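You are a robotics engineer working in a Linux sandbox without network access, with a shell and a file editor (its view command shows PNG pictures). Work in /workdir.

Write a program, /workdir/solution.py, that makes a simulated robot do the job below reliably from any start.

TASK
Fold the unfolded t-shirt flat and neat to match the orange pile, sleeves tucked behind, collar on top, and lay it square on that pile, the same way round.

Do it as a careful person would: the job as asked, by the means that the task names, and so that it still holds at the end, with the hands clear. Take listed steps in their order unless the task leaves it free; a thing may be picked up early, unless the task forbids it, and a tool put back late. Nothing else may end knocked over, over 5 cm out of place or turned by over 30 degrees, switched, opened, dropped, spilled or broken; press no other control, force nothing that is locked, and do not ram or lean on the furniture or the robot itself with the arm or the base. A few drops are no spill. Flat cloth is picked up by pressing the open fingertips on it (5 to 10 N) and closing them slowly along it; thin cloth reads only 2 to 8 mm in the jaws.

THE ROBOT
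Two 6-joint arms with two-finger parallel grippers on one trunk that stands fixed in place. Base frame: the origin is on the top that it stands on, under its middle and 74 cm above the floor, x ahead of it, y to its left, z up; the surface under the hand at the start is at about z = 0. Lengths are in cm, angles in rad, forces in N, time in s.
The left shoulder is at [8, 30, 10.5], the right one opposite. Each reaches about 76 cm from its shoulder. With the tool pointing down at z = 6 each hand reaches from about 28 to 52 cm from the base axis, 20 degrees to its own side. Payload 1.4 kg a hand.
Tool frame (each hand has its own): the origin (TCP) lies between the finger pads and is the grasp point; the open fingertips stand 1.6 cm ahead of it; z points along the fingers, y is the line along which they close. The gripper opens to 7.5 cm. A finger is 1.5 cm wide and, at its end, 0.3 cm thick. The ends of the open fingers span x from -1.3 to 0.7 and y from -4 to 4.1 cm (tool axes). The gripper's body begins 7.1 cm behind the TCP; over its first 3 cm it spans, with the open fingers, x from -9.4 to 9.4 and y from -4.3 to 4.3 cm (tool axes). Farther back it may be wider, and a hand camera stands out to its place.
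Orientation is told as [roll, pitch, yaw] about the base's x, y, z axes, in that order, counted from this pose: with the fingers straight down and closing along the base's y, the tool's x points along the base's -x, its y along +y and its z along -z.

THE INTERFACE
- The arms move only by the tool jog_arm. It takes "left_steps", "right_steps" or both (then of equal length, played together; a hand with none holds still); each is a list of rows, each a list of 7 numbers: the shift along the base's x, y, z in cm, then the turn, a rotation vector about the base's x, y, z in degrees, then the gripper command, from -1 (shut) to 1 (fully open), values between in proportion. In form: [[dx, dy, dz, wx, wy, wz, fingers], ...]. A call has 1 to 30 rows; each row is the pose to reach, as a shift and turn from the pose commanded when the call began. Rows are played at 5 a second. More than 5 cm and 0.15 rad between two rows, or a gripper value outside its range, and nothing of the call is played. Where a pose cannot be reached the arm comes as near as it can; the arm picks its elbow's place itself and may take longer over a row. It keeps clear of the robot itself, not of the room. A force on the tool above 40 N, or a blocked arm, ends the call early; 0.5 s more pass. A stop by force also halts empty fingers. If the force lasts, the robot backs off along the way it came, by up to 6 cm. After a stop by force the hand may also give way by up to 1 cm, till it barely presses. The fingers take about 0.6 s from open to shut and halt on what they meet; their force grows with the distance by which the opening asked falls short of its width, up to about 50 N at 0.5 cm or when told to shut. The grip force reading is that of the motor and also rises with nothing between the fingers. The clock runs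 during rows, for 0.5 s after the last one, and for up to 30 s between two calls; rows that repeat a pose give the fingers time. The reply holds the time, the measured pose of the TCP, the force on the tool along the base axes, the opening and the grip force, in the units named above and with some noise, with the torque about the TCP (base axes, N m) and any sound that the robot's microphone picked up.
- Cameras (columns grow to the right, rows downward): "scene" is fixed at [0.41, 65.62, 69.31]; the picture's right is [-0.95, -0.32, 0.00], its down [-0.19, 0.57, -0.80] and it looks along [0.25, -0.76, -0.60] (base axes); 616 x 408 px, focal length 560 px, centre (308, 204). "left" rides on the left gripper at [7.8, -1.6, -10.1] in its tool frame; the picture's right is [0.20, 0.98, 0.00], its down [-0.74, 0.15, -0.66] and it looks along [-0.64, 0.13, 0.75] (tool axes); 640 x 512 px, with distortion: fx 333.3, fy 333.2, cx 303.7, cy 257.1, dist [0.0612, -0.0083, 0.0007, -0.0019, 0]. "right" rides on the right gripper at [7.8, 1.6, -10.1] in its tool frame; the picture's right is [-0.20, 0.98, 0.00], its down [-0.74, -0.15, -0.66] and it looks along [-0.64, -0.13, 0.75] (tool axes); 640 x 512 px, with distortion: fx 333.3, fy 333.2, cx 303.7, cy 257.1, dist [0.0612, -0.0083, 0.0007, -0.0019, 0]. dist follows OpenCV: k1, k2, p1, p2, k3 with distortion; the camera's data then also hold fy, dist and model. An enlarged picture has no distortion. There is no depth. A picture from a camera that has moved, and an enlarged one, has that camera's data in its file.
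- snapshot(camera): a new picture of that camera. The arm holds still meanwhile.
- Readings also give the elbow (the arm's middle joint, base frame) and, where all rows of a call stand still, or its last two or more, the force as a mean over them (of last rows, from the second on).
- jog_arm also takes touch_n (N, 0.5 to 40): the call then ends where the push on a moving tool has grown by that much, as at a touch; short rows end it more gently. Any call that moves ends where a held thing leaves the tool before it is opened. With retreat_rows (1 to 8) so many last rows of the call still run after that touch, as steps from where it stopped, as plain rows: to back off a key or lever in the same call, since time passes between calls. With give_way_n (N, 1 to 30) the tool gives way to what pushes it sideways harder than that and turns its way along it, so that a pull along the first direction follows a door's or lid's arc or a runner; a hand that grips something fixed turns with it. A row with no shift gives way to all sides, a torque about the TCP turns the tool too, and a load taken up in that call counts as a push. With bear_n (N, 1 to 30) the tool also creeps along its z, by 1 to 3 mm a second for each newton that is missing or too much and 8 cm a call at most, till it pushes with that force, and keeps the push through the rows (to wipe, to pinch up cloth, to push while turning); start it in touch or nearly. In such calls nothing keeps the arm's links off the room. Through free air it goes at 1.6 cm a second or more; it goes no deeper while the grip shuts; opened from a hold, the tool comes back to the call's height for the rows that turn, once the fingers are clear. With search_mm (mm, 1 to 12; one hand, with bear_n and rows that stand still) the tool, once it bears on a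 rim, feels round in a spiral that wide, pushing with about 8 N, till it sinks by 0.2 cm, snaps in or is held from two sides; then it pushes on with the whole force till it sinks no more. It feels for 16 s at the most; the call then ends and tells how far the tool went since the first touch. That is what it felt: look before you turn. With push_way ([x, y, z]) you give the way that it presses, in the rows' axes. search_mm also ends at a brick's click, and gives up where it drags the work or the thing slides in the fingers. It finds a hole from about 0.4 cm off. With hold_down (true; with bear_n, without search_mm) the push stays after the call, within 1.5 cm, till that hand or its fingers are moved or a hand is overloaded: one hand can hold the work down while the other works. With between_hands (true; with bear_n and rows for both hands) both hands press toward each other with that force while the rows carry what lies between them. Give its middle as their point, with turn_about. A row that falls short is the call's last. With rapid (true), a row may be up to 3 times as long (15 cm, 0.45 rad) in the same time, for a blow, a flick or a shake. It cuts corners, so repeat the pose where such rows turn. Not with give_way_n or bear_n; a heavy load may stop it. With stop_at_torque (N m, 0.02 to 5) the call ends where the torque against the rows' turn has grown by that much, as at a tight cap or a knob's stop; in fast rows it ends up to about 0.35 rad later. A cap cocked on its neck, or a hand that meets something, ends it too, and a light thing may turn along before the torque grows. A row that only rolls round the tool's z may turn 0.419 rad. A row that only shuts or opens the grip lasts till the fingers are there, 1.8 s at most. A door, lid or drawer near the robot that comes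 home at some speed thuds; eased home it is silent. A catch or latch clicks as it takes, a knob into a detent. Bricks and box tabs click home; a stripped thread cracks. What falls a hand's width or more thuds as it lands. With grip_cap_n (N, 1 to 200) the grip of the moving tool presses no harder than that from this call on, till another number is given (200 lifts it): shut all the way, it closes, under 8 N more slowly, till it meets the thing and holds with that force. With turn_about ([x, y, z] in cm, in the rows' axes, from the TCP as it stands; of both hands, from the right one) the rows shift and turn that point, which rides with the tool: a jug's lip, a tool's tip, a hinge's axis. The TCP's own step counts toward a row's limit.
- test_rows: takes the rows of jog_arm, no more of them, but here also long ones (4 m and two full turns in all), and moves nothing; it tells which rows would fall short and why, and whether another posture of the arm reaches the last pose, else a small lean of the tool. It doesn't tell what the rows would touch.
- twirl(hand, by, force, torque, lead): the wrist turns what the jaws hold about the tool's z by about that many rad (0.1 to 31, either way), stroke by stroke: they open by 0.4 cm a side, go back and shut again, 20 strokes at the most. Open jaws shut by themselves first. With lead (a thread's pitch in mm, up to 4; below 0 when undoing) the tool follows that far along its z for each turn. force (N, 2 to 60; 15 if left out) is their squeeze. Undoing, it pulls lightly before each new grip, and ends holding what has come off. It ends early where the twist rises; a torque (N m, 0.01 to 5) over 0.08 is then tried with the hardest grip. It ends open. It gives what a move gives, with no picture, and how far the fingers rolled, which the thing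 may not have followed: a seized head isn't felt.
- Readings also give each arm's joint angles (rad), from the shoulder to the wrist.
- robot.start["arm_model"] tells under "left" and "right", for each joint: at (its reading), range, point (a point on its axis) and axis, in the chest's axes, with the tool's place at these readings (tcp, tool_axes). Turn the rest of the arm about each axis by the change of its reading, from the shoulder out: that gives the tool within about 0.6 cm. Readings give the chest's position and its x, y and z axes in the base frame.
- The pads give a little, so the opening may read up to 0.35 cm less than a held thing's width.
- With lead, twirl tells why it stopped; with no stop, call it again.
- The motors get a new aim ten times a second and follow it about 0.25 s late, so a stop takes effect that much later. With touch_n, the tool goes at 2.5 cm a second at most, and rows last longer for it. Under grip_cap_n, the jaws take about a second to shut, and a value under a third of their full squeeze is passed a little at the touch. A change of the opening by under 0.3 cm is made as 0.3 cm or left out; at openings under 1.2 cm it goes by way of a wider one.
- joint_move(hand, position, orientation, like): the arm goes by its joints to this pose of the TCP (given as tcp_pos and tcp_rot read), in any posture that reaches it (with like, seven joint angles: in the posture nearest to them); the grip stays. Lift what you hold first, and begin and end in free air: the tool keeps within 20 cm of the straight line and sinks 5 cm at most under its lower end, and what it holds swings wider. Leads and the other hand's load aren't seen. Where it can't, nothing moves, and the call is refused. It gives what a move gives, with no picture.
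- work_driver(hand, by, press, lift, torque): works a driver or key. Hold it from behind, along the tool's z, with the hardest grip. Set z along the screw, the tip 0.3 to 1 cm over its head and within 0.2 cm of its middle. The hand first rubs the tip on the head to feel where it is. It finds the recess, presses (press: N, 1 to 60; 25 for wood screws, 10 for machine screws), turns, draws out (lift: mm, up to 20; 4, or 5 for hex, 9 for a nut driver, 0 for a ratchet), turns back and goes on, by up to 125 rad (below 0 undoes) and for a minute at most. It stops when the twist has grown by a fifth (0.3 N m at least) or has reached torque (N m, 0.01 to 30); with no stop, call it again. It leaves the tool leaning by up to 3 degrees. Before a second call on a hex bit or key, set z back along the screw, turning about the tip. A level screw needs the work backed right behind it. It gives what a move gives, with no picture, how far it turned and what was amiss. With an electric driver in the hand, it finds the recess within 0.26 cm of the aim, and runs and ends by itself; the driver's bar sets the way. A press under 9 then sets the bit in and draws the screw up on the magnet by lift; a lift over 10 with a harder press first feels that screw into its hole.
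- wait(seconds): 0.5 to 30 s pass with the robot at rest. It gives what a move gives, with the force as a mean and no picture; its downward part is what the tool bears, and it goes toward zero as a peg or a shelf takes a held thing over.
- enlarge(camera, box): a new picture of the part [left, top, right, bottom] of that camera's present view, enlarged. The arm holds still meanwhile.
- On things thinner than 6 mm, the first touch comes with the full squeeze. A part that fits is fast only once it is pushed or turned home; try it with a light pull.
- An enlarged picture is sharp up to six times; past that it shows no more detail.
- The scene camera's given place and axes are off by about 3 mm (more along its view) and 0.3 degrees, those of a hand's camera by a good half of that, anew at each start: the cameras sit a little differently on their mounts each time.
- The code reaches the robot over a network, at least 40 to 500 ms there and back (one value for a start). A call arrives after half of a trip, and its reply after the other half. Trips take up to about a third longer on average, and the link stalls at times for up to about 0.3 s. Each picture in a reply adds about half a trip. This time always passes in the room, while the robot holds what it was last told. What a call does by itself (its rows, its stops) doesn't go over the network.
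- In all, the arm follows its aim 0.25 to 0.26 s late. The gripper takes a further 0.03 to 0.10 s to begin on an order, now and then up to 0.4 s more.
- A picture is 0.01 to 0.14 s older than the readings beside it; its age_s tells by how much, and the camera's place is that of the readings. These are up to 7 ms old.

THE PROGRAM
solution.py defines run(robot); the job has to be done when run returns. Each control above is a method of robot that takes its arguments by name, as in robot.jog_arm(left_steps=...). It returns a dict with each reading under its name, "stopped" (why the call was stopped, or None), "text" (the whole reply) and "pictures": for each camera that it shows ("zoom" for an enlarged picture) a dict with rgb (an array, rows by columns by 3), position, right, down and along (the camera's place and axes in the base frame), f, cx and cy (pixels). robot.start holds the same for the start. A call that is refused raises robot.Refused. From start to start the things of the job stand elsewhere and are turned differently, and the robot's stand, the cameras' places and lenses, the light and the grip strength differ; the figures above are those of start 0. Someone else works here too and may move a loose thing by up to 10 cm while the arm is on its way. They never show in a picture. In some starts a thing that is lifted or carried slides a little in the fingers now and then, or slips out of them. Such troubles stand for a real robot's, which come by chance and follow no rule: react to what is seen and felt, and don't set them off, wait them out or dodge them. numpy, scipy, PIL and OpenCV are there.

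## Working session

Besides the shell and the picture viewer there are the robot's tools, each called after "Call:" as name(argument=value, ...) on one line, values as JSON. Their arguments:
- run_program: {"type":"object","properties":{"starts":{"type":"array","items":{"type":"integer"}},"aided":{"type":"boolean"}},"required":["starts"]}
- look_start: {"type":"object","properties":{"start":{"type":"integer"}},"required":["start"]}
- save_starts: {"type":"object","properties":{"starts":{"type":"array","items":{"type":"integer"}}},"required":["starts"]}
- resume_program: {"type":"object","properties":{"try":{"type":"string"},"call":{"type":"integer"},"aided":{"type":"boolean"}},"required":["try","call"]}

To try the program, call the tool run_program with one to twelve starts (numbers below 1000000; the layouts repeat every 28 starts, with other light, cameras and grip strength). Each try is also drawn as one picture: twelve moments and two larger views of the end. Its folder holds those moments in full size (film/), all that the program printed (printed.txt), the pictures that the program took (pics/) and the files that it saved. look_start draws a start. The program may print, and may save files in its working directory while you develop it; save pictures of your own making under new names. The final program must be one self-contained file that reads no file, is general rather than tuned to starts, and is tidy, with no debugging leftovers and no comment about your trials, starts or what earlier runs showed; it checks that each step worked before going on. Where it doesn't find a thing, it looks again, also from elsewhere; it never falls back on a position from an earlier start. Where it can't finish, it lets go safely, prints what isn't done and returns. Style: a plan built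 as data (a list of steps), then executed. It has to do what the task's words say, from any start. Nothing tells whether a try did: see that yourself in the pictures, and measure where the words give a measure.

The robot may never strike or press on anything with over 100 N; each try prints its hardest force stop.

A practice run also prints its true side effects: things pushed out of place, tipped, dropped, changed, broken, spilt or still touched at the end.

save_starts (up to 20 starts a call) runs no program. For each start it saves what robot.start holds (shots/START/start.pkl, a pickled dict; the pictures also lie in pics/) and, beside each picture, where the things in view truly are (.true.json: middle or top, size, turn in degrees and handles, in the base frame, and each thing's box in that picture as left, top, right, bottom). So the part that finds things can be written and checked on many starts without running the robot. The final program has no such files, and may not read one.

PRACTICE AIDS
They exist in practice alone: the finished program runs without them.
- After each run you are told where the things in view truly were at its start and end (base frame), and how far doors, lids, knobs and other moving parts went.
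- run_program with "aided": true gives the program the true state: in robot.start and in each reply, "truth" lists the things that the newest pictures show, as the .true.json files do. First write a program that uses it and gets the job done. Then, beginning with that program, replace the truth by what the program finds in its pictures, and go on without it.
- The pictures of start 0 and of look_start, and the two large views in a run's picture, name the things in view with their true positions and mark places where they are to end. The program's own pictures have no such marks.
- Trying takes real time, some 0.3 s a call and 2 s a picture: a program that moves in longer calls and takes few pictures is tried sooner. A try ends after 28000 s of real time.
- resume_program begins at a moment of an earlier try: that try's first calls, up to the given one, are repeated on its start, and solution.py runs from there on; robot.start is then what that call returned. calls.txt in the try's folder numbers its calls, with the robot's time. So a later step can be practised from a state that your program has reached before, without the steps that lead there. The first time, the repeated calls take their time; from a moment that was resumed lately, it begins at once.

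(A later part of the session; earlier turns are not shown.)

```bash
cd /workdir && cat src/c_view.py src/d_table.py
```

```text
# ------------------------------------------------------------------------------------------------ pictures

CAMERA_AT = np.array([7.8, -1.6, -11.7])    # the left hand's camera from the finger tips, and its right, down and along
CAMERA_AXES = np.array([[0.202, 0.979, 0.0], [-0.738, 0.152, -0.657], [-0.643, 0.133, 0.754]])
# Where the nearly shut left hand hides its own camera's view, in focal lengths from the picture's centre.
FINGERS = np.array([(-0.09, -0.21), (0.09, -0.21), (0.46, 0.24), (0.48, 0.44), (0.68, 0.5), (0.75, 0.9), (-0.75, 0.9),
                    (-0.66, 0.5), (-0.53, 0.3), (-0.45, 0.17)])
LOOKING_GAP = 1.3
CELL, MAP_LO, MAP_SHAPE = 0.2, np.array([-8.0, -66.0]), (410, 850)
GRID = MAP_LO + CELL * np.stack(np.indices(MAP_SHAPE), -1)


def sample(image, xy, order=1):
    """Values of a map of the table at places in cm."""
    return map_coordinates(image, np.moveaxis((xy - MAP_LO) / CELL, -1, 0), order=order, mode="nearest")


def blur(image, cm):
    return cv2.GaussianBlur(image.astype(np.float32), (0, 0), cm / CELL)


def depth(mask):
    """How far each cell lies inside the mask, in cm."""
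    return cv2.distanceTransform(mask.astype(np.uint8), cv2.DIST_L2, 5) * CELL


def grown(mask, cm):
    return depth(~mask) <= cm if cm > 0 else depth(mask) > -cm


def blobs(mask, least):
    """The connected parts of a mask with at least that many square cm, largest first."""
    _, labels, stats, _ = cv2.connectedComponentsWithStats(mask.astype(np.uint8))
    order = 1 + np.argsort(-stats[1:, 4])
    return [labels == i for i in order if stats[i, 4] * CELL ** 2 >= least]


class Picture:
    """A picture, its colours sorted into table, orange cloth and the rest, and the place of its camera."""

    def __init__(self, data, arm=None, q=None):
        self.data, self.arm, self.q = data, arm, q
        self.rgb = cv2.GaussianBlur(data["rgb"].astype(np.float32), (0, 0), 0.8) + 2
        red, yellow = (np.log(self.rgb[..., i] / self.rgb[..., i + 1]) for i in (0, 1))
        light = self.rgb[..., 0]
        woody = (np.abs(red - 0.22) < 0.14) & (np.abs(yellow - 0.37) < 0.13) & (light > 70)
        hue = [np.median(c[woody]) for c in (red, yellow, light)] if woody.sum() > 3000 else (0.22, 0.36, 160.0)
        self.wood = (np.abs(red - hue[0]) < 0.09) & (np.abs(yellow - hue[1] - 0.03) < 0.12) & (light > 0.5 * hue[2])
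        self.orange = np.clip(0.5 + (red - hue[0] - 0.2) / 0.4, 0, 1) * (yellow > 0.12 + 0.3 * red) * (light > 35)
        self.clear = np.ones(light.shape, np.uint8)
        if arm:
            cv2.fillPoly(self.clear, [np.int32((FINGERS * [SIDE[arm.h], 1]) * data["f"] + [data["cx"], data["cy"]])], 0)
        self.light = np.log(self.rgb.mean(2))
        self.place(arm.error if arm else np.zeros(6))

    def placings(self, errors):
        """The camera's place and axes for rows of errors: of the arm that carries it, or else of its mount."""
        eye, read = self.data["position"], np.array([self.data[k] for k in ("right", "down", "along")])
        if not self.arm:
            return eye + errors[:, 3:], read @ Rot.from_rotvec(errors[:, :3]).as_matrix()
        tip, R = self.arm.read_pose(self.q)
        tips, turn = self.arm.pose(self.q, errors)
        return tips + turn @ (R.T @ (eye - tip)), read @ R @ turn.transpose(0, 2, 1)

    def place(self, error):
        self.error = error
        self.eye, self.axes = (a[0] for a in self.placings(error[None]))

    def hide(self, balls, radii):
        """Marks the parts of the picture that these balls of the arms hide."""
        for u, v, ahead, r in zip(*self.pixels(balls), (balls - self.eye) @ self.axes[2], radii):
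            if ahead > 2 * r and u != -9:
                cv2.circle(self.clear, (int(u), int(v)), int(self.data["f"] * (r + 1.5) / ahead), 0, -1)

    def rays(self, xy):
        return (np.c_[xy, np.zeros(len(xy))] - self.eye) @ self.axes.T

    def landings(self, rays, errors):
        """Where rays of the camera meet the table, for each row of errors."""
        eye, frame = self.placings(errors)
        d = rays @ frame
        return eye[:, None, :2] - d[..., :2] * eye[:, None, 2:] / np.minimum(d[..., 2:], -1)

    def pixels(self, points):
        d = (points - self.eye).astype(np.float32) @ self.axes.T.astype(np.float32)
        x, y = (d[..., i] / np.maximum(d[..., 2], 1e-2) for i in (0, 1))
        k1, k2, p1, p2, _ = map(float, self.data.get("dist", np.zeros(5)))
        r = np.minimum(x * x + y * y, 3)
        s = 1 + r * (k1 + k2 * r)
        u = self.data["cx"] + self.data["f"] * (x * s + 2 * p1 * x * y + p2 * (r + 2 * x * x))
        v = self.data["cy"] + self.data.get("fy", self.data["f"]) * (y * s + 2 * p2 * x * y + p1 * (r + 2 * y * y))
        return np.where(r < 3, u, -9).astype(np.float32), np.where(r < 3, v, -9).astype(np.float32)

    def from_above(self, *layers, z=0.0):
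        """The layers as maps of the level plane at height z."""
        u, v = self.pixels(np.dstack([GRID, np.full(MAP_SHAPE, z)]))
        return [cv2.remap(layer.astype(np.float32), u, v, cv2.INTER_LINEAR) for layer in layers]

    def grain(self):
        """The grain of the wood as a map, and where it shows."""
        light, wood = self.from_above(self.light, self.wood)
        wood = grown(wood > 0.9, -0.6) & (length(GRID - self.eye[:2]) < 2.2 * self.eye[2])
        fine, broad = (blur(light * wood, cm) / (blur(wood, cm) + 1e-6) for cm in (0.2, 0.9))
        wood = grown(wood, -0.5)
        return np.clip(fine - broad, -0.06, 0.06) * wood, wood

    @cached_property
    def spots(self):
        """Rays to spots of bare table, in no order, and the grain there."""
        grain, wood = self.grain()
        some = np.random.default_rng(0).permutation(np.count_nonzero(wood))[::5]
        return self.rays(GRID[wood][some]), grain[wood][some]


class Grain:
    """A map of the table's grain. Laying a hand's pictures onto it tells where that hand truly is."""

    def __init__(self, pictures):
        self.total, self.count = np.zeros(MAP_SHAPE, np.float32), np.zeros(MAP_SHAPE, np.float32)
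        self.rng = np.random.default_rng(1)
        for picture in pictures:
            self.add(picture)

    def add(self, picture):
        grain, wood = picture.grain()
        self.total += grain
        self.count += wood
        self.mean, self.known = self.total / np.maximum(self.count, 1), np.minimum(self.count, 1)

    def overlap(self, picture):
        rays, grain = picture.spots
        inside = sample(self.known, picture.landings(rays, picture.error[None])[0], 0) > 0
        return rays[inside], grain[inside]

    def fit(self, pictures, around, spread, tries):
        """The error of the arm, within `spread` of `around`, that lays the pictures best; also how well."""
        spots = [(p, *self.overlap(p)) for p in pictures]
        spots = [s for s in spots if len(s[1]) > 500]
        if not spots:
            return around, 0.0

        def compare(x, n, order=1):
            n //= len(spots)
            places = np.concatenate([p.landings(rays[:n], around + x @ spread) for p, rays, _ in spots], 1)
            seen = np.concatenate([grain[:n] for _, _, grain in spots])
            return sample(self.mean, places, order), seen * sample(self.known, places, order)

        def likeness(x, n, order=1):
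            a, b = compare(x, n, order)
            return (a * b).sum(1) / np.sqrt((a * a).sum(1) * (b * b).sum(1) + 1e-9)

        def misfit(x):
            return np.c_[np.subtract(*compare(x, 3000)) / 0.04, x]

        guesses = np.r_[np.zeros((1, len(spread))), self.rng.standard_normal((tries, len(spread)))]
        rough = np.concatenate([likeness(g, 700, 0) for g in np.array_split(guesses, 1 + tries // 500)])
        fits = np.array([descend(misfit, g) for g in guesses[np.argsort(-rough)[:1 + tries // 500]]])
        scores = likeness(fits, 3000)
        return around + fits[np.argmax(scores)] @ spread, float(scores.max())

    def align(self, picture, wide=1.0):
        """Corrects the place of one picture; False if it does not lie well on the map."""
        picture.place(picture.arm.error)
        error, score = self.fit([picture], picture.arm.error, POSTURE_ERROR * wide, int(300 * wide ** 2))
        if score > 0.8:
            picture.place(error)
        return score > 0.8


POSTURE_ERROR = np.diag([0.004, 0.004, 0.005, 0.008, 0.008, 0.008, 0.25, 0.25, 0.25, 0, 0, 0])[:9]
MOUNT_ERROR = np.array([0.005, 0.005, 0.005, 0.4, 0.4, 0.4])


def descend(misfit, x, rounds=8):
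    """Least squares by Gauss-Newton steps; `misfit` takes rows of unknowns."""
    for _ in range(rounds):
        r = misfit(x + np.r_[np.zeros((1, len(x))), 0.02 * np.eye(len(x))])
        J = (r[1:] - r[0]) / 0.02
        x = x - np.linalg.solve(J @ J.T, J @ r[0])
    return x


def arm_error_spread(arm):
    """How the errors of an arm are spread: several degrees at the wrist, but under a cm at the finger tips."""
    q = np.array([0, 0.6, 1.3, 1.24, 0, 0])
    sizes = np.r_[np.radians([1.2, 1.4, 1.4, 3.0, 2.4, 3.2]), 0.25, 0.2, 0.25, 0.5, 0.35, 0.35]
    moves = (arm.pose(q, np.diag(sizes) * 0.01)[0] - arm.read_pose(q)[0]) / 0.01 / [1.0, 0.6, 0.6]
    return np.linalg.cholesky(np.linalg.inv(np.eye(ERRORS) + moves @ moves.T)).T * sizes


def calibrate(arms, scenes, pictures):
    """Finds the errors of both arms and of the scene camera from pictures of the table. Returns the grain's map."""
    spread, grain = arm_error_spread(arms[0]), Grain(scenes)
    own = {arm: slice(6 + i * ERRORS, 6 + (i + 1) * ERRORS) for i, arm in enumerate(arms)}
    for arm in arms:
        taken = [p for p in pictures if p.arm is arm]
        seeds = [np.zeros(ERRORS)] + [grain.fit([p], np.zeros(ERRORS), spread, 1500)[0] for p in taken]
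        arm.error = max((grain.fit(taken, seed, 0.5 * spread, 1000) for seed in seeds), key=lambda fit: fit[1])[0]
    for wide in (2.0, 1.5, 1.0):
        ties = [(p, grain.overlap(p)[0][:40]) for p in pictures if grain.align(p, wide)]
        if min(sum(p.arm is arm for p, _ in ties) for arm in arms) < 2:
            raise Trouble("the hands' pictures do not match the scene camera's")
        ties = [(p, rays, scenes[0].rays(p.landings(rays, p.error[None])[0])) for p, rays in ties]

        def misfit(x):
            apart = [p.landings(rays, x[:, own[p.arm]] @ spread)
                     - scenes[0].landings(seen, x[:, :6] * MOUNT_ERROR) for p, rays, seen in ties]
            apart = [d.reshape(len(x), -1) / max(0.5, 1.6 * np.sqrt(np.mean(d[0] ** 2))) for d in apart]
            return np.concatenate(apart + [x], 1)

        x = descend(misfit, np.zeros(6 + 2 * ERRORS))
        for arm in arms:
            arm.error = x[own[arm]] @ spread
        for scene in scenes:
            scene.place(x[:6] * MOUNT_ERROR)
        grain = Grain(scenes)
    for picture in sorted(pictures, key=lambda p: -len(grain.overlap(p)[0])):
        if grain.align(picture) or len(grain.overlap(picture)[0]) <= 500:
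            grain.add(picture)
    return grain


def view_posture(arms, h, places, side=None):
    """A posture from which the hand's camera sees as many of the places on the table as steeply as may be."""
    arm, others, mirror = arms.arm[h], arms.balls(OTHER[h]), np.array([1, SIDE[h], 1])
    points = np.c_[places, np.zeros(len(places))][arms.rng.permutation(len(places))[:80]]
    window = np.zeros((200, 200), np.uint8)
    window[27:173, 13:187] = 1
    cv2.fillPoly(window, [np.int32(100 + 100 * FINGERS * mirror[1::-1])], 0)
    window = 1 / (1 + np.exp(-(depth(window > 0) - depth(window == 0)) / CELL / 2 + 2))
    found = []
    for sign in (1, 0, -1) if side is None else (side,):
        mean = np.array([np.radians(bearing(places.mean(0) - arm.foot[:2])), 0, 1.3, 1.4, -0.4 * sign, 1.5 * sign])
        spread = np.array([0.5, 0.3, 0.4, 0.2, 0.4, 0.4])
        for _ in range(10):
            Q = np.clip(mean + spread * arms.rng.standard_normal((300, 6)), Q_LO + 0.08, Q_HI - 0.08)
            Q[:, 1] = np.maximum(Q[:, 1], -0.35)
            tip, R = arm.pose(Q)
            rays = points - (tip + R @ (CAMERA_AT * mirror))[:, None]
            d = rays @ R @ (CAMERA_AXES * mirror).T
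            u, v = np.clip(100 + 100 * d[..., :2] / np.maximum(d[..., 2:], 1), 0, 199).astype(int).transpose(2, 0, 1)
            slant = length(rays[..., :2]) / np.maximum(-rays[..., 2], 1)
            cost = -100 * (window[v, u] * np.exp(-0.5 * slant ** 2)).mean(1) + 0.5 * length(Q - arms.joints(h))
            cost += 5 * (np.maximum(0, 18 - tip[:, 2]) + arms.crowding(arm.balls(Q), others))
            order = np.argsort(cost)[:25]
            mean, spread = Q[order].mean(0), Q[order].std(0) * 1.3 + 1e-3
        found.append((cost[order[0]], Q[order[0]]))
    return min(found, key=lambda f: f[0])[1]


# ------------------------------------------------------------------------------------------------ the table

PILE_HEIGHT = 4.2
FOLDED = np.array([21.4, 18.4])             # the length and width of a shirt on the pile
# For each picture of the survey: the hand, the middle and size of what it looks at, and the side that its camera is on.
SURVEY = [(LEFT, (52, 55), (30, 56), None), (LEFT, (22, 62), (34, 44), None), (RIGHT, (50, 0), (30, 50), 0),
          (RIGHT, (50, 5), (30, 36), 1), (RIGHT, (50, 0), (30, 36), -1), (RIGHT, (46, -2), None, 0),
          (RIGHT, (22, -14), (28, 50), None), (LEFT, (22, 48), (32, 40), None), (LEFT, (26, 12), (30, 50), None),
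          (LEFT, (50, 10), (30, 50), 0), (LEFT, (48, 5), (30, 36), 1), (LEFT, (48, 15), (30, 36), -1),
          (LEFT, (46, 12), None, 0), (LEFT, (46, 12), None, 1), (LEFT, (46, 12), None, -1)]


def filled(polygon):
    """The cells inside a polygon."""
    corners = np.int32(np.round((polygon - MAP_LO)[:, ::-1] / CELL * 16))
    return cv2.fillPoly(np.zeros(MAP_SHAPE, np.uint8), [corners], 1, shift=4) > 0


def outline(mask):
    contours = cv2.findContours(mask.astype(np.uint8), cv2.RETR_EXTERNAL, cv2.CHAIN_APPROX_NONE)[0]
    return MAP_LO + CELL * max(contours, key=len)[:, 0, ::-1]


def area(mask):
    return np.count_nonzero(mask) * CELL ** 2


def see_through(pictures, z):
    """The cells of the level z through which some picture shows bare table."""
    clear = np.zeros(MAP_SHAPE, bool)
    for p in pictures:
        wood = p.from_above(p.wood, z=z)[0] > 0.9
        clear |= grown(grown(wood, -0.6), 0.6) & (length(GRID - p.eye[:2]) < 2 * (p.eye[2] - z))
    return grown(grown(grown(clear, 1.0), -4.5), 3.5)


class Box:
    """A rectangle on the table: its middle, the bearing of its length, and its length and width."""

    def __init__(self, middle, heading, size):
        self.middle, self.heading, self.size = np.asarray(middle, float), heading, np.asarray(size, float)

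    @classmethod
    def around(cls, mask, toward):
        """The box whose sides fit the mask's outline best, headed as nearly as may be to the bearing `toward`."""
        edge = outline(mask)

        def sides(heading):
            points = spun(edge, -heading)
            lo, hi = np.percentile(points, [6, 94], axis=0)
            return np.minimum(np.minimum(np.abs(points - lo), np.abs(points - hi)).min(1), 1.0).mean(), heading, lo, hi

        _, heading, lo, hi = min((sides(toward + turn) for turn in np.arange(-45, 45, 0.5)), key=lambda s: s[0])
        return cls(spun((lo + hi) / 2, heading), heading, hi - lo)

    def outside(self, points):
        """Places given along and across the box, in the base frame."""
        return self.middle + spun(points, self.heading)

    def inside(self, points):
        return spun(points - self.middle, -self.heading)

    def corners(self):
        return self.outside(np.array([(1, 1), (1, -1), (-1, -1), (-1, 1)]) * self.size / 2)

    def cells(self, margin=0.0):
        return filled(Box(self.middle, self.heading, self.size + 2 * margin).corners())


class View:
    """The level plane at height z, put together from pictures; each place mostly from the one that sees it steepest."""

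    def __init__(self, pictures, z=0.5):
        total, weight = 0.0, np.full(MAP_SHAPE, 1e-12)
        for p in pictures:
            colours, clear = p.from_above(np.dstack([p.data["rgb"], p.orange]), p.clear, z=z)
            w = np.minimum(depth(clear > 0.9), 3.0) * np.exp(-4 * (length(GRID - p.eye[:2]) / (p.eye[2] - z)) ** 2)
            total, weight = total + colours * w[..., None], weight + w
        self.rgb, self.seen = total[..., :3] / weight[..., None], weight > 0.015
        self.orange = (total[..., 3] / weight > 0.5) & self.seen
        self.cloth = grown(grown(binary_fill_holes(self.orange), -0.5), 0.5)
        self.print = self.cloth & ~self.orange & self.seen & (self.rgb[..., 1] > 0.7 * self.rgb[..., 0])


class Table:
    """Looks at the table with the hands' cameras, and keeps track of where it is bare and where the pile lies."""

    def __init__(self, arms):
        self.arms, self.grain, self.pile = arms, None, None
        self.clearance = None                # how far each place lies from the things on the table

    def snapshot(self, h):
        arms = self.arms
        picture = Picture(arms.robot.snapshot(camera=h)["pictures"][h], arms.arm[h], arms.joints(h))
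        if self.grain:
            self.grain.align(picture)
        picture.hide(np.r_[arms.balls(OTHER[h]), arms.balls(h)[:4]], np.r_[RADII, RADII[:4]])
        return picture

    def picture_from(self, h, q):
        self.arms.gap[h] = LOOKING_GAP
        self.arms.reach(h, q, hold=2)
        return self.snapshot(h)

    def survey(self):
        """Calibrates the arms, maps the bare table, and finds the pile. Returns where the shirt lies."""
        arms, pictures, scenes = self.arms, [], []
        self.grain = None
        for i, (h, middle, size, side) in enumerate(SURVEY):
            if size:
                q = view_posture(arms, h, GRID[Box(middle, 0, size).cells()], side)
            else:
                q = arms.solve(h, at(middle, 17), axes(90 + 80 * side + bearing(middle - FOOT[h][:2])))[0]
            pictures.append(self.picture_from(h, q))
            if h == RIGHT and SURVEY[i + 1][0] == LEFT:
                arms.park(RIGHT)
            if i % 6 == 1 or i == len(SURVEY) - 1:
                scenes.append(Picture(arms.robot.snapshot(camera="scene")["pictures"]["scene"]))
        self.grain = calibrate([arms.arm[h] for h in HANDS], scenes, pictures)
        view = View(pictures, PILE_HEIGHT)
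        found = sorted(blobs(view.cloth, 80)[:2], key=lambda b: area(b & view.print))
        if len(found) < 2:
            raise Trouble("the shirt and the pile are not both in sight")
        self.pile = Box.around(found[1], bearing(GRID[found[1]].mean(0) - GRID[found[1] & view.print].mean(0)))
        self.map_room(*(see_through(scenes + pictures, z) for z in (0.0, TUB_HEIGHT - 0.5)))
        return GRID[found[0]].mean(0)

    def map_room(self, bare, open_above):
        """Keeps where the table is bare, and where nothing stands as high as a tub."""
        self.arms.walls = (np.percentile(GRID[bare][:, 0], 99.5) - 1, np.percentile(GRID[bare][:, 1], 0.5) - 2)
        open_above = open_above | self.pile.cells(2.5) | (GRID[..., 0] > self.arms.walls[0] - 12)
        self.clearance, from_tubs = depth(bare & open_above) - depth(~(bare & open_above)), depth(open_above)
        self.arms.room = lambda points: np.min(
            [np.hypot(np.maximum(sample(apart, points[..., :2]), 0), np.maximum(points[..., 2] - height, 0))
             for apart, height in ((self.clearance, PILE_HEIGHT - 1), (from_tubs, TUB_HEIGHT + 0.5))], 0)

    def find(self, guess, z, apart_from=None):
        """Takes pictures until the cloth that lies near the cells `guess` is wholly in them.

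        Returns their view of the level z, the cloth's silhouette in it, and the pictures."""
        pictures, wanted = [], guess
        for _ in range(6):
            pictures.append(self.picture_from(LEFT, view_posture(self.arms, LEFT, GRID[wanted])))
            view = View(pictures, z)
            found = blobs(view.cloth if apart_from is None else view.cloth & ~apart_from, 80)
            found = [b for b in found if area(b & grown(guess, 4.0 * len(pictures))) > 40]
            wanted = (grown(found[0], 1.0) if found else grown(guess, 4.0 * len(pictures))) & ~view.seen
            if found and area(wanted) < 0.5:
                return view, found[0], pictures
            wanted = grown(wanted, 3.0) | (guess & ~view.seen) if wanted.any() else guess
        raise Trouble("the cloth that was looked for is not in sight")

    def find_shirt(self, guess, z=0.6):
        return self.find(guess, z, self.pile.cells(3.0))[:2]

    def find_stack(self, guess, height, apart_from=None):
        """A view of the top of a flat-sided stack, and the place that the stack takes."""
        view, top, pictures = self.find(guess.cells(5.0), height, apart_from)
        foot = View(pictures, 0.0)
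        return view, blobs(top & (foot.cloth | ~foot.seen), 0)[0]

    def find_pile(self):
        view, mask = self.find_stack(self.pile, PILE_HEIGHT)
        if area(view.print & mask) < 5:
            raise Trouble("the pile's print does not show")
        box = Box.around(mask, bearing(GRID[mask].mean(0) - GRID[view.print & mask].mean(0)))
        self.pile = Box(box.outside((0, -0.3)), box.heading + 1, box.size)

    @staticmethod
    def flaws(box, view, mask, slack=0.0):
        """In what a folded shirt with this silhouette is not neat."""
        emblem = box.inside(GRID[view.print & mask])
        shows = len(emblem) * CELL ** 2 > 12
        checks = {"size": (np.abs(box.size - FOLDED) < 2.4 + slack).all(),
                  "shape": area(mask & box.cells()) > 0.88 * box.size.prod()
                  and (np.abs(box.inside(outline(mask))) - box.size / 2).max() < 2.0,
                  "print": shows and abs(emblem[:, 1].mean()) < 2.5 and emblem[:, 0].mean() < 1}
        return [name for name, good in checks.items() if not good]

    def place(self, footprint, reaches, headings):
        """The frame in which a footprint lies clearest of things, with each (hands, point, distance) in free reach."""
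        origins = GRID[100:390:5, 250:650:5].reshape(-1, 1, 2)
        options = []
        for heading in headings:
            clearance = sample(self.clearance, origins + spun(footprint, heading))
            cost = np.maximum(0, 4 - clearance.min(1)) ** 2 + 0.001 * (heading - np.mean(headings)) ** 2
            for hands, point, most in reaches:
                spot = origins[:, 0] + spun(point, heading)
                far = np.min([length(spot - FOOT[h][:2]) for h in hands], 0)
                cost += (np.maximum(0, [far + 3 - most, 21 - far, 6 - sample(self.clearance, spot)]) ** 2).sum(0)
            options.append((cost.min(), Box(origins[np.argmin(cost), 0], heading, (0, 0))))
        return min(options, key=lambda o: o[0])[1]
```

```bash
cd /workdir && cat src/e_shirt.py src/g_plan.py src/x_dev.py /tmp/e6.py; cat mk.sh; cat /tmp/e5.py
```

```text
# ------------------------------------------------------------------------------------------------ the shirt

# Half of the flat shirt's outline, along it from the collar and across it: neck, shoulder, sleeve, armpit and hem.
HALF = np.array([(1.5, 0), (1.1, 2.8), (0, 5.0), (4.5, 12.7), (10.0, 23.8), (17.3, 21.0), (16.5, 16.0), (42.5, 16.0),
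                 (42.5, 0)])
PATTERN = np.r_[HALF, HALF[::-1] * [1, -1]]
LENGTH = 42.5
DIAGONAL = 51.0                             # from a corner of the hem to the tip of the far sleeve
SHOULDER = np.array([5.4, 14.5])            # where a hand holds the top edge
PRINT = np.array([15.0, 0.0])
INSET = 1.2                                 # how far inside an edge it is pinched


def edge_points(first, last):
    """Points along the pattern's outline between two of its corners, on both sides, and their inward normals."""
    points, normals = [], []
    for a, b in zip(HALF[first:last], HALF[first + 1:last + 1]):
        n = int(length(b - a)) + 1
        points += [a + (b - a) * (i + 0.5) / n for i in range(n)]
        normals += [unit(bearing(b - a) - 90)] * n
    return tuple(np.array([v, np.array(v) * [1, -1]]) for v in (points, normals))


NECK, SHOULDERS, SLEEVES, SIDES, HEM = (edge_points(*ends) for ends in ((0, 2), (2, 3), (3, 6), (6, 7), (7, 8)))


class Shirt:
    """The shirt's silhouette, and the place where the pattern of the flat shirt fits it best, if told `near` a frame."""

    def __init__(self, view, mask, near=None):
        self.view, self.mask, self.edge = view, mask, outline(mask)
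        self.inset = blur(depth(mask) - depth(~mask), 0.2)
        inward = self.inward(self.edge[::4])
        poses = np.concatenate([np.c_[self.edge[::4], inward + turn] for turn in range(-40, 41, 8)])
        poses[:, :2] -= HALF[0, 0] * unit(poses[:, 2]).T
        if near:
            strays = length(poses[:, :2] - near.middle) / 12 + np.abs(wrap(poses[:, 2] - near.heading)) / 30
            poses = poses[np.argsort(strays)[:80]]
        rng = np.random.default_rng(0)
        for keep, spread in ((30, 0.8), (10, 0.5), (5, 0.3), (3, 0.15)):
            poses = poses[np.argsort(-self.likeness(poses))[:keep]]
            poses = np.r_[poses, poses.repeat(60, 0) + rng.standard_normal((60 * keep, 3)) * [1, 1, 4] * spread]
        best = poses[np.argmax(self.likeness(poses))]
        self.frame = Box(best[:2], wrap(best[2]), (0, 0))
        self.neck, self.shoulders, self.sleeves, self.sides, self.hem = (
            self.matches(part, best[None], 1.0)[0] for part in (NECK, SHOULDERS, SLEEVES, SIDES, HEM))
        self.face_up = area(view.print & mask & (length(GRID - self.frame.outside(PRINT)) < 9)) > 4
        self.is_open = (min(self.neck) > 0.85 and min(self.shoulders) > 0.55
                        and area(mask) > (800 if max(self.sleeves) > 0.45 else 1250))

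    def inward(self, points):
        slope = [sample(self.inset, points + d) - sample(self.inset, points - d) for d in 1.5 * np.eye(2)]
        return np.degrees(np.arctan2(slope[1], slope[0]))

    def matches(self, part, poses, slack):
        """How well a part of the pattern's outline lies on the silhouette's, for each pose and either side."""
        c, s = unit(poses[:, 2])
        turn = np.array([[c, s], [-s, c]]).transpose(2, 0, 1)[:, None]
        on, within = (sample(self.inset, poses[:, None, None, :2] + p @ turn) for p in (part[0], part[0] + 1.5 * part[1]))
        return (np.exp(-0.5 * (on / slack) ** 2) * np.clip(within - on, 0, 1)).mean(2)

    def likeness(self, poses):
        weights = ((NECK, 1.5, 0.5), (SHOULDERS, 1.0, 0.7), (SLEEVES, 1.0, 1.0), (SIDES, 1.0, 1.0))
        return sum(weight * self.matches(part, poses, slack).mean(1) for part, weight, slack in weights)

    def grip(self, place, inward, inset=INSET):
        """Where, and closing which way, to pinch the edge that lies near a place of the pattern."""
        line = self.frame.outside(place + np.arange(-4, 4, 0.2)[:, None] * unit(inward))
        return line[np.argmin(np.abs(sample(self.inset, line) - inset))], self.frame.heading + inward

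    def bare_shoulder(self, side):
        """The place of the pattern at which to hold a shoulder, clear of a sleeve that is turned over onto it."""
        along, across = self.frame.inside(self.edge).T
        across = np.clip(max(side * across[along < 18]) - 8.5, 11.5, SHOULDER[1])
        return np.array([np.interp(across, HALF[2:5, 1], HALF[2:5, 0]), side * across])

    def tip(self, point, inset=1.5):
        """Where, and closing which way, to pinch a tip of the silhouette."""
        cells = GRID[self.mask]
        inward = bearing(cells[length(cells - point) < 4.0].mean(0) - point)
        return point + inset * unit(inward), inward

    def farthest(self, origin):
        return self.edge[np.argmax(length(self.edge - origin))]

    def corner(self, place):
        """The tip of the silhouette that lies near a place of the pattern."""
        off = length(self.edge - self.frame.outside(place))
        near = self.edge[off < off.min() + 6]
        return near[np.argmax(length(near - self.frame.outside((LENGTH - place[0], -place[1]))))]

    def span(self, level, axis=0):
        """Where the silhouette begins and ends on a line across the shirt or, with axis 1, along it."""
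        steps = np.arange(-30, 55, 0.1)
        lines = np.stack(np.broadcast_arrays(level + np.array([[-1.0], [0.0], [1.0]]), steps)[::1 - 2 * axis], -1)
        inside = sample(self.inset, self.frame.outside(lines)).mean(0) > 0
        if not inside.any():
            raise Trouble("the shirt does not have its shape")
        return steps[inside][[0, -1]]


# ------------------------------------------------------------------------------------------------ the plan

Step = namedtuple("Step", "name action arguments back_to remedy", defaults=((), "draw it out", None))

PLAN = [
    Step("survey the table", Job.survey, back_to="survey the table"),
    Step("take the shirt out of the tub", Job.take_out, back_to="take the shirt out of the tub"),
    Step("draw it out", Job.draw_out, back_to="take the shirt out of the tub"),
    Step("spread it by its ends", Job.spread),
    Step("lay it flat, face down", Job.lay_flat),
    Step("fold the left side in", Job.fold_hem, (1,)),
    Step("fold the left sleeve in", Job.fold_sleeve, (1, False)),
    Step("fold the right side in", Job.fold_hem, (-1,)),
    Step("fold the right sleeve in", Job.fold_sleeve, (-1, True)),
    Step("check that the sides are straight", Job.check_strip),
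    Step("fold it in half", Job.fold_in_half),
    Step("check that it is neat", Job.check_pack),
    Step("find the pile", Job.find_pile, back_to="check that it is neat"),
    Step("lay it on the pile", Job.stack, remedy=Job.take_back),
    Step("square it on the pile", Job.square_up, remedy=Job.take_back),
]
MOST_SETBACKS, LATEST = 25, 3600.0


def attempt(job, name, action, *arguments):
    """Does one action. If it fails, tells why and lets go of what the hands hold."""
    try:
        action(job, *arguments)
        return True
    except (Trouble, job.arms.robot.Refused, ValueError, IndexError) as trouble:
        print(f"{job.arms.last['time']:.0f} s, {name}: {trouble}")
        job.arms.release()
        return False


def run(robot):
    job, names = Job(robot), [step.name for step in PLAN]
    index = setbacks = 0
    while index < len(PLAN):
        step = PLAN[index]
        if attempt(job, step.name, step.action, *step.arguments):
            index += 1
            continue
        setbacks += 1
        if setbacks > MOST_SETBACKS or job.arms.last["time"] > LATEST:
            print("Not done:", "; ".join(names[index:]))
            return
        if step.remedy:
            attempt(job, "take it back", step.remedy)
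        index = names.index(step.back_to)

import time, pickle, traceback
def log(*a):
    with open('log.txt','a') as f: print(*a,file=f)
_jog=Arms.jog
def jog(self,rows,**o):
    t=time.time();t0=self.last['time'];aim={h:np.array(self.last[h+'_tcp_pos'])+r[-1][:3] for h,r in rows.items()}
    _jog(self,rows,**o)
    for h in rows: log(f"t={self.last['time']} real {time.time()-t:.0f}/{self.last['time']-t0:.1f}",h[0],'tip',self.tip(h).round(1),'err',(self.last[h+'_tcp_pos']-aim[h]).round(1),'q',self.joints(h).round(2),'F',self.last[h+'_force'],'gap',self.last[h+'_finger_gap'],self.last[h+'_grip_force'])
    extra=[l for l in self.last['text'].split('\n') if not l.startswith(('left_','right_','time','chest','left joints','right joints','hardest','stops so'))]
    if extra: log('   >>',extra)
Arms.jog=jog
L_,R_=HANDS
A=lambda *v:np.array(v,float)
TRUTH={};NV=[0]
_snap=Table.snapshot
def snapshot(self,h):
    rb=self.arms.robot
    class W:
        def snapshot(s,camera):
            r=rb.snapshot(camera=camera)
            for t in r.get('truth',[]): TRUTH[t['name']]=t
            return r
    self.arms.robot=W()
    try: p=_snap(self,h)
    finally: self.arms.robot=rb
    if self.grain: log('   align',(p.arm.pose(p.q,p.error)[0]-p.arm.pose(p.q)[0]).round(1),'eye',p.eye.round(0))
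    return p
Table.snapshot=snapshot
def keep(tag,view,mask,frame=None,box=None):
    NV[0]+=1;t=TRUTH.get('orange t-shirt',{})
    log('   KEEP',NV[0],tag,{k:t.get(k) for k in ('own_corners','neck','lies_open','top_z')})
    pickle.dump(dict(tag=tag,rgb=cv2.imencode('.png',np.uint8(view.rgb.clip(0,255)))[1],mask=np.packbits(mask),print=np.packbits(view.print),truth=dict(TRUTH),lines=([(frame.outside(PATTERN),(0,255,255))] if frame else [])+([(box.corners()[[0,1,2,3,0]],(0,255,255))] if box else [])),open(f'view{NV[0]:02d}.pkl','wb'))
_mr=Table.map_room
def map_room(self,*m): self._maps=m;_mr(self,*m)
Table.map_room=map_room
def save_state(j):
    T=j.table;pickle.dump(dict(err={h:j.arms.arm[h].error for h in HANDS},grain=(T.grain.total.astype(np.float16),T.grain.count.astype(np.uint8)),maps=[np.packbits(m) for m in T._maps],walls=j.arms.walls,pile=(T.pile.middle,T.pile.heading,T.pile.size)),open('state.pkl','wb'))
def resumed(robot,state):
    import base64,zlib
    if isinstance(state,dict): state=state[min(state,key=lambda t:abs(t-robot.start.get('time',0)))]
    d=pickle.loads(zlib.decompress(base64.b85decode(state)))
    j=Job(robot);a=j.arms;T=j.table;a.last=robot.wait(seconds=0.5)
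    a.gap={h:(0 if a.last[h+'_finger_gap']<1.2 else a.last[h+'_finger_gap']) for h in HANDS}
    for h in HANDS: a.arm[h].error=np.array(d['err'][h])
    G=T.grain=Grain([]);G.count=np.frombuffer(d['known'],np.uint8).reshape(MAP_SHAPE).astype(np.float32);G.total=np.frombuffer(d['mean'],np.int8).reshape(MAP_SHAPE).astype(np.float32)/200;G.mean,G.known=G.total.copy(),G.count.copy()
    T.pile=Box(*d['pile']);T.map_room(*[np.frombuffer(d.get(k,d['free']),np.uint8).reshape(MAP_SHAPE)>0 for k in ('free','above')])
    return j
def zoom(a,box=(290,0,470,170)): a.robot.enlarge(camera='scene',box=list(box))
_cal=calibrate
def calibrate(arms,scenes,pictures):
    out=[]
    for p in scenes+pictures:
        d=dict(p.data);d['png']=cv2.imencode('.png',d.pop('rgb'))[1];k=p.arm.h if p.arm else 'scene';out.append(dict(kind=k,pic=d,q={k:p.q}))
    pickle.dump(out,open('survey.pkl','wb'))
    return _cal(arms,scenes,pictures)
STEP=['']
_look=Job.look
def look(self,z=0.6,near=None):
    s=_look(self,z,near);keep(STEP[0],s.view,s.mask,s.frame)
    log('   fit',s.frame.middle.round(1),round(s.frame.heading),*[np.round(x,2) for x in (s.neck,s.shoulders,s.sleeves,s.sides,s.hem)],'up',s.face_up,'open',s.is_open,round(area(s.mask)))
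    if STEP[0] in('fold_sleeve','fold_hem','lay_flat') and s.is_open|(STEP[0]!='lay_flat'): 
        try: log('   spans',np.array([s.span(l) for l in (6,12.5,14.5,20,26,32,38.5)]).T.round(1).tolist())
        except Trouble: pass
    return s
Job.look=look
_hem=Job.hem_ahead
def hem_ahead(self,strip):
    r=_hem(self,strip);log('   hem',r);return r
Job.hem_ahead=hem_ahead
_fs=Table.find_stack
def find_stack(self,guess,height,apart_from=None):
    v,m=_fs(self,guess,height,apart_from);b=Box.around(m,guess.heading);pr=v.print&m
    if STEP[0]!='find_pile': keep(STEP[0],v,m,box=self.pile if STEP[0]=='square_up' else b)
    log('   stack',b.middle.round(1),round(b.heading),b.size.round(1),'fill',round(area(m&b.cells())/b.size.prod(),2),'print',round(area(pr)),pr.any() and b.inside(GRID[pr].mean(0)).round(1),'rel',self.pile.inside(b.middle).round(1));return v,m
Table.find_stack=find_stack
_att=attempt
def attempt(job,name,action,*a):
    STEP[0]=action.__name__;log('STEP',STEP[0],a,job.arms.last['time'])
    def act(job,*a):
        try: action(job,*a)
        except Exception as e: log('TROUBLE',STEP[0],repr(e),'line',[f.name for f in traceback.extract_tb(e.__traceback__)][2:]);raise
    r=_att(job,name,act,*a)
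    if r and STEP[0]=='survey': save_state(job)
    return r
def steps(j,first,last=None):
    N=[s.action.__name__ for s in PLAN]
    for s in PLAN[N.index(first):(len(N)-N[::-1].index(last) if last else None)]:
        if not attempt(j,s.name,s.action,*s.arguments): return False
    return True
LATEST=1050
_req=Job.require
def require(self,good,passable,trouble):
    if STEP[0]!='check_strip' or not passable: return _req(self,good,passable,trouble)
    if not good: log('   WOULD REJECT',trouble)
Job.require=require
#!/bin/bash
# usage: mk.sh < experiment.py
cd /workdir; cat src/[a-w]_*.py src/x_dev.py - > solution.py
_carry,_open=Arms.carry,Arms.open
def shot(a): a.robot.snapshot(camera='scene')
def carry(self,keys,*a,**k):
    if STEP[0]!='fold_in_half': return _carry(self,keys,*a,**k)
    _carry(self,keys,*a,**k);shot(self)
def open_(self,*a,**k):
    _open(self,*a,**k)
    if STEP[0]=='fold_in_half': shot(self)
Arms.carry,Arms.open=carry,open_
def run(robot):
    j=resumed(robot,STATE);f=Box((19.6,18.7),-33,(0,0));j.flat=f
    j.where=Box(f.outside((21,2)),-30,(46,22)).cells();STEP[0]='fold_sleeve'
    s=j.look(near=f);s.frame=Box(s.frame.middle,-35,(0,0))
    steps(j,'fold_in_half','check_pack')
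```

```bash
cd /workdir && cat /tmp/a6.py; ls runs | tail -5; python /tmp/a6.py runs/055* | head -150
```

```text
import sys,re,glob;sys.path.insert(0,'/workdir/dev')
from kv import *
R=sys.argv[1]
for r in sorted(glob.glob(f'/workdir/runs/{R}_start*')):
    fits=[l for l in open(r+'/log.txt') if l.startswith(('   fit','   KEEP'))]
    F={}
    for a,b in zip(fits,fits[1:]):
        if 'KEEP' in a and 'fit' in b[:7]: F[int(a.split()[1])]=b
    D=[load(f) for f in sorted(glob.glob(r+'/view*.pkl'))];out=r[-2:]+': '
    for i,d in enumerate(D):
        e=outline(d['mask']);t=d['truth'].get('orange t-shirt')
        if not t: continue
        C=np.array(t['own_corners']+[t['neck']])[:,:2]
        if d['tag']=='draw_out':
            if i and D[i-1]['tag'] in('spread','lay_flat','check_pack'): continue
            p=e[np.argmax(length(e-e.mean(0)))];q=e[np.argmax(length(e-p))];p=e[np.argmax(length(e-q))]
            ends=''.join('HhSsN'[np.argmin(length(C-x))] if length(C-x).min()<5 else '.' for x in sorted((p,q),key=lambda x:-x[1]))
            out+=f'{ends}{length(p-q):.0f} '
        elif d['tag']=='spread':
            l=F[i+1];v=[[float(x) for x in g.split()] for g in re.findall(r'\[(.*?)\]',l)]
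            out+=f"=> [{i+1}] {'OPEN' if 'open True' in l else 'no'}{'/up' if 'up True' in l else ''} n{min(v[1]):.2f} sh{min(v[2]):.2f} sl{max(v[3]):.2f} {l.split()[-1]}\n    "
        elif d['tag']=='lay_flat': out+='FLAT '
    print(out.rstrip())
055_start69
055_start76
055_start77
055_start79
055_start82
```

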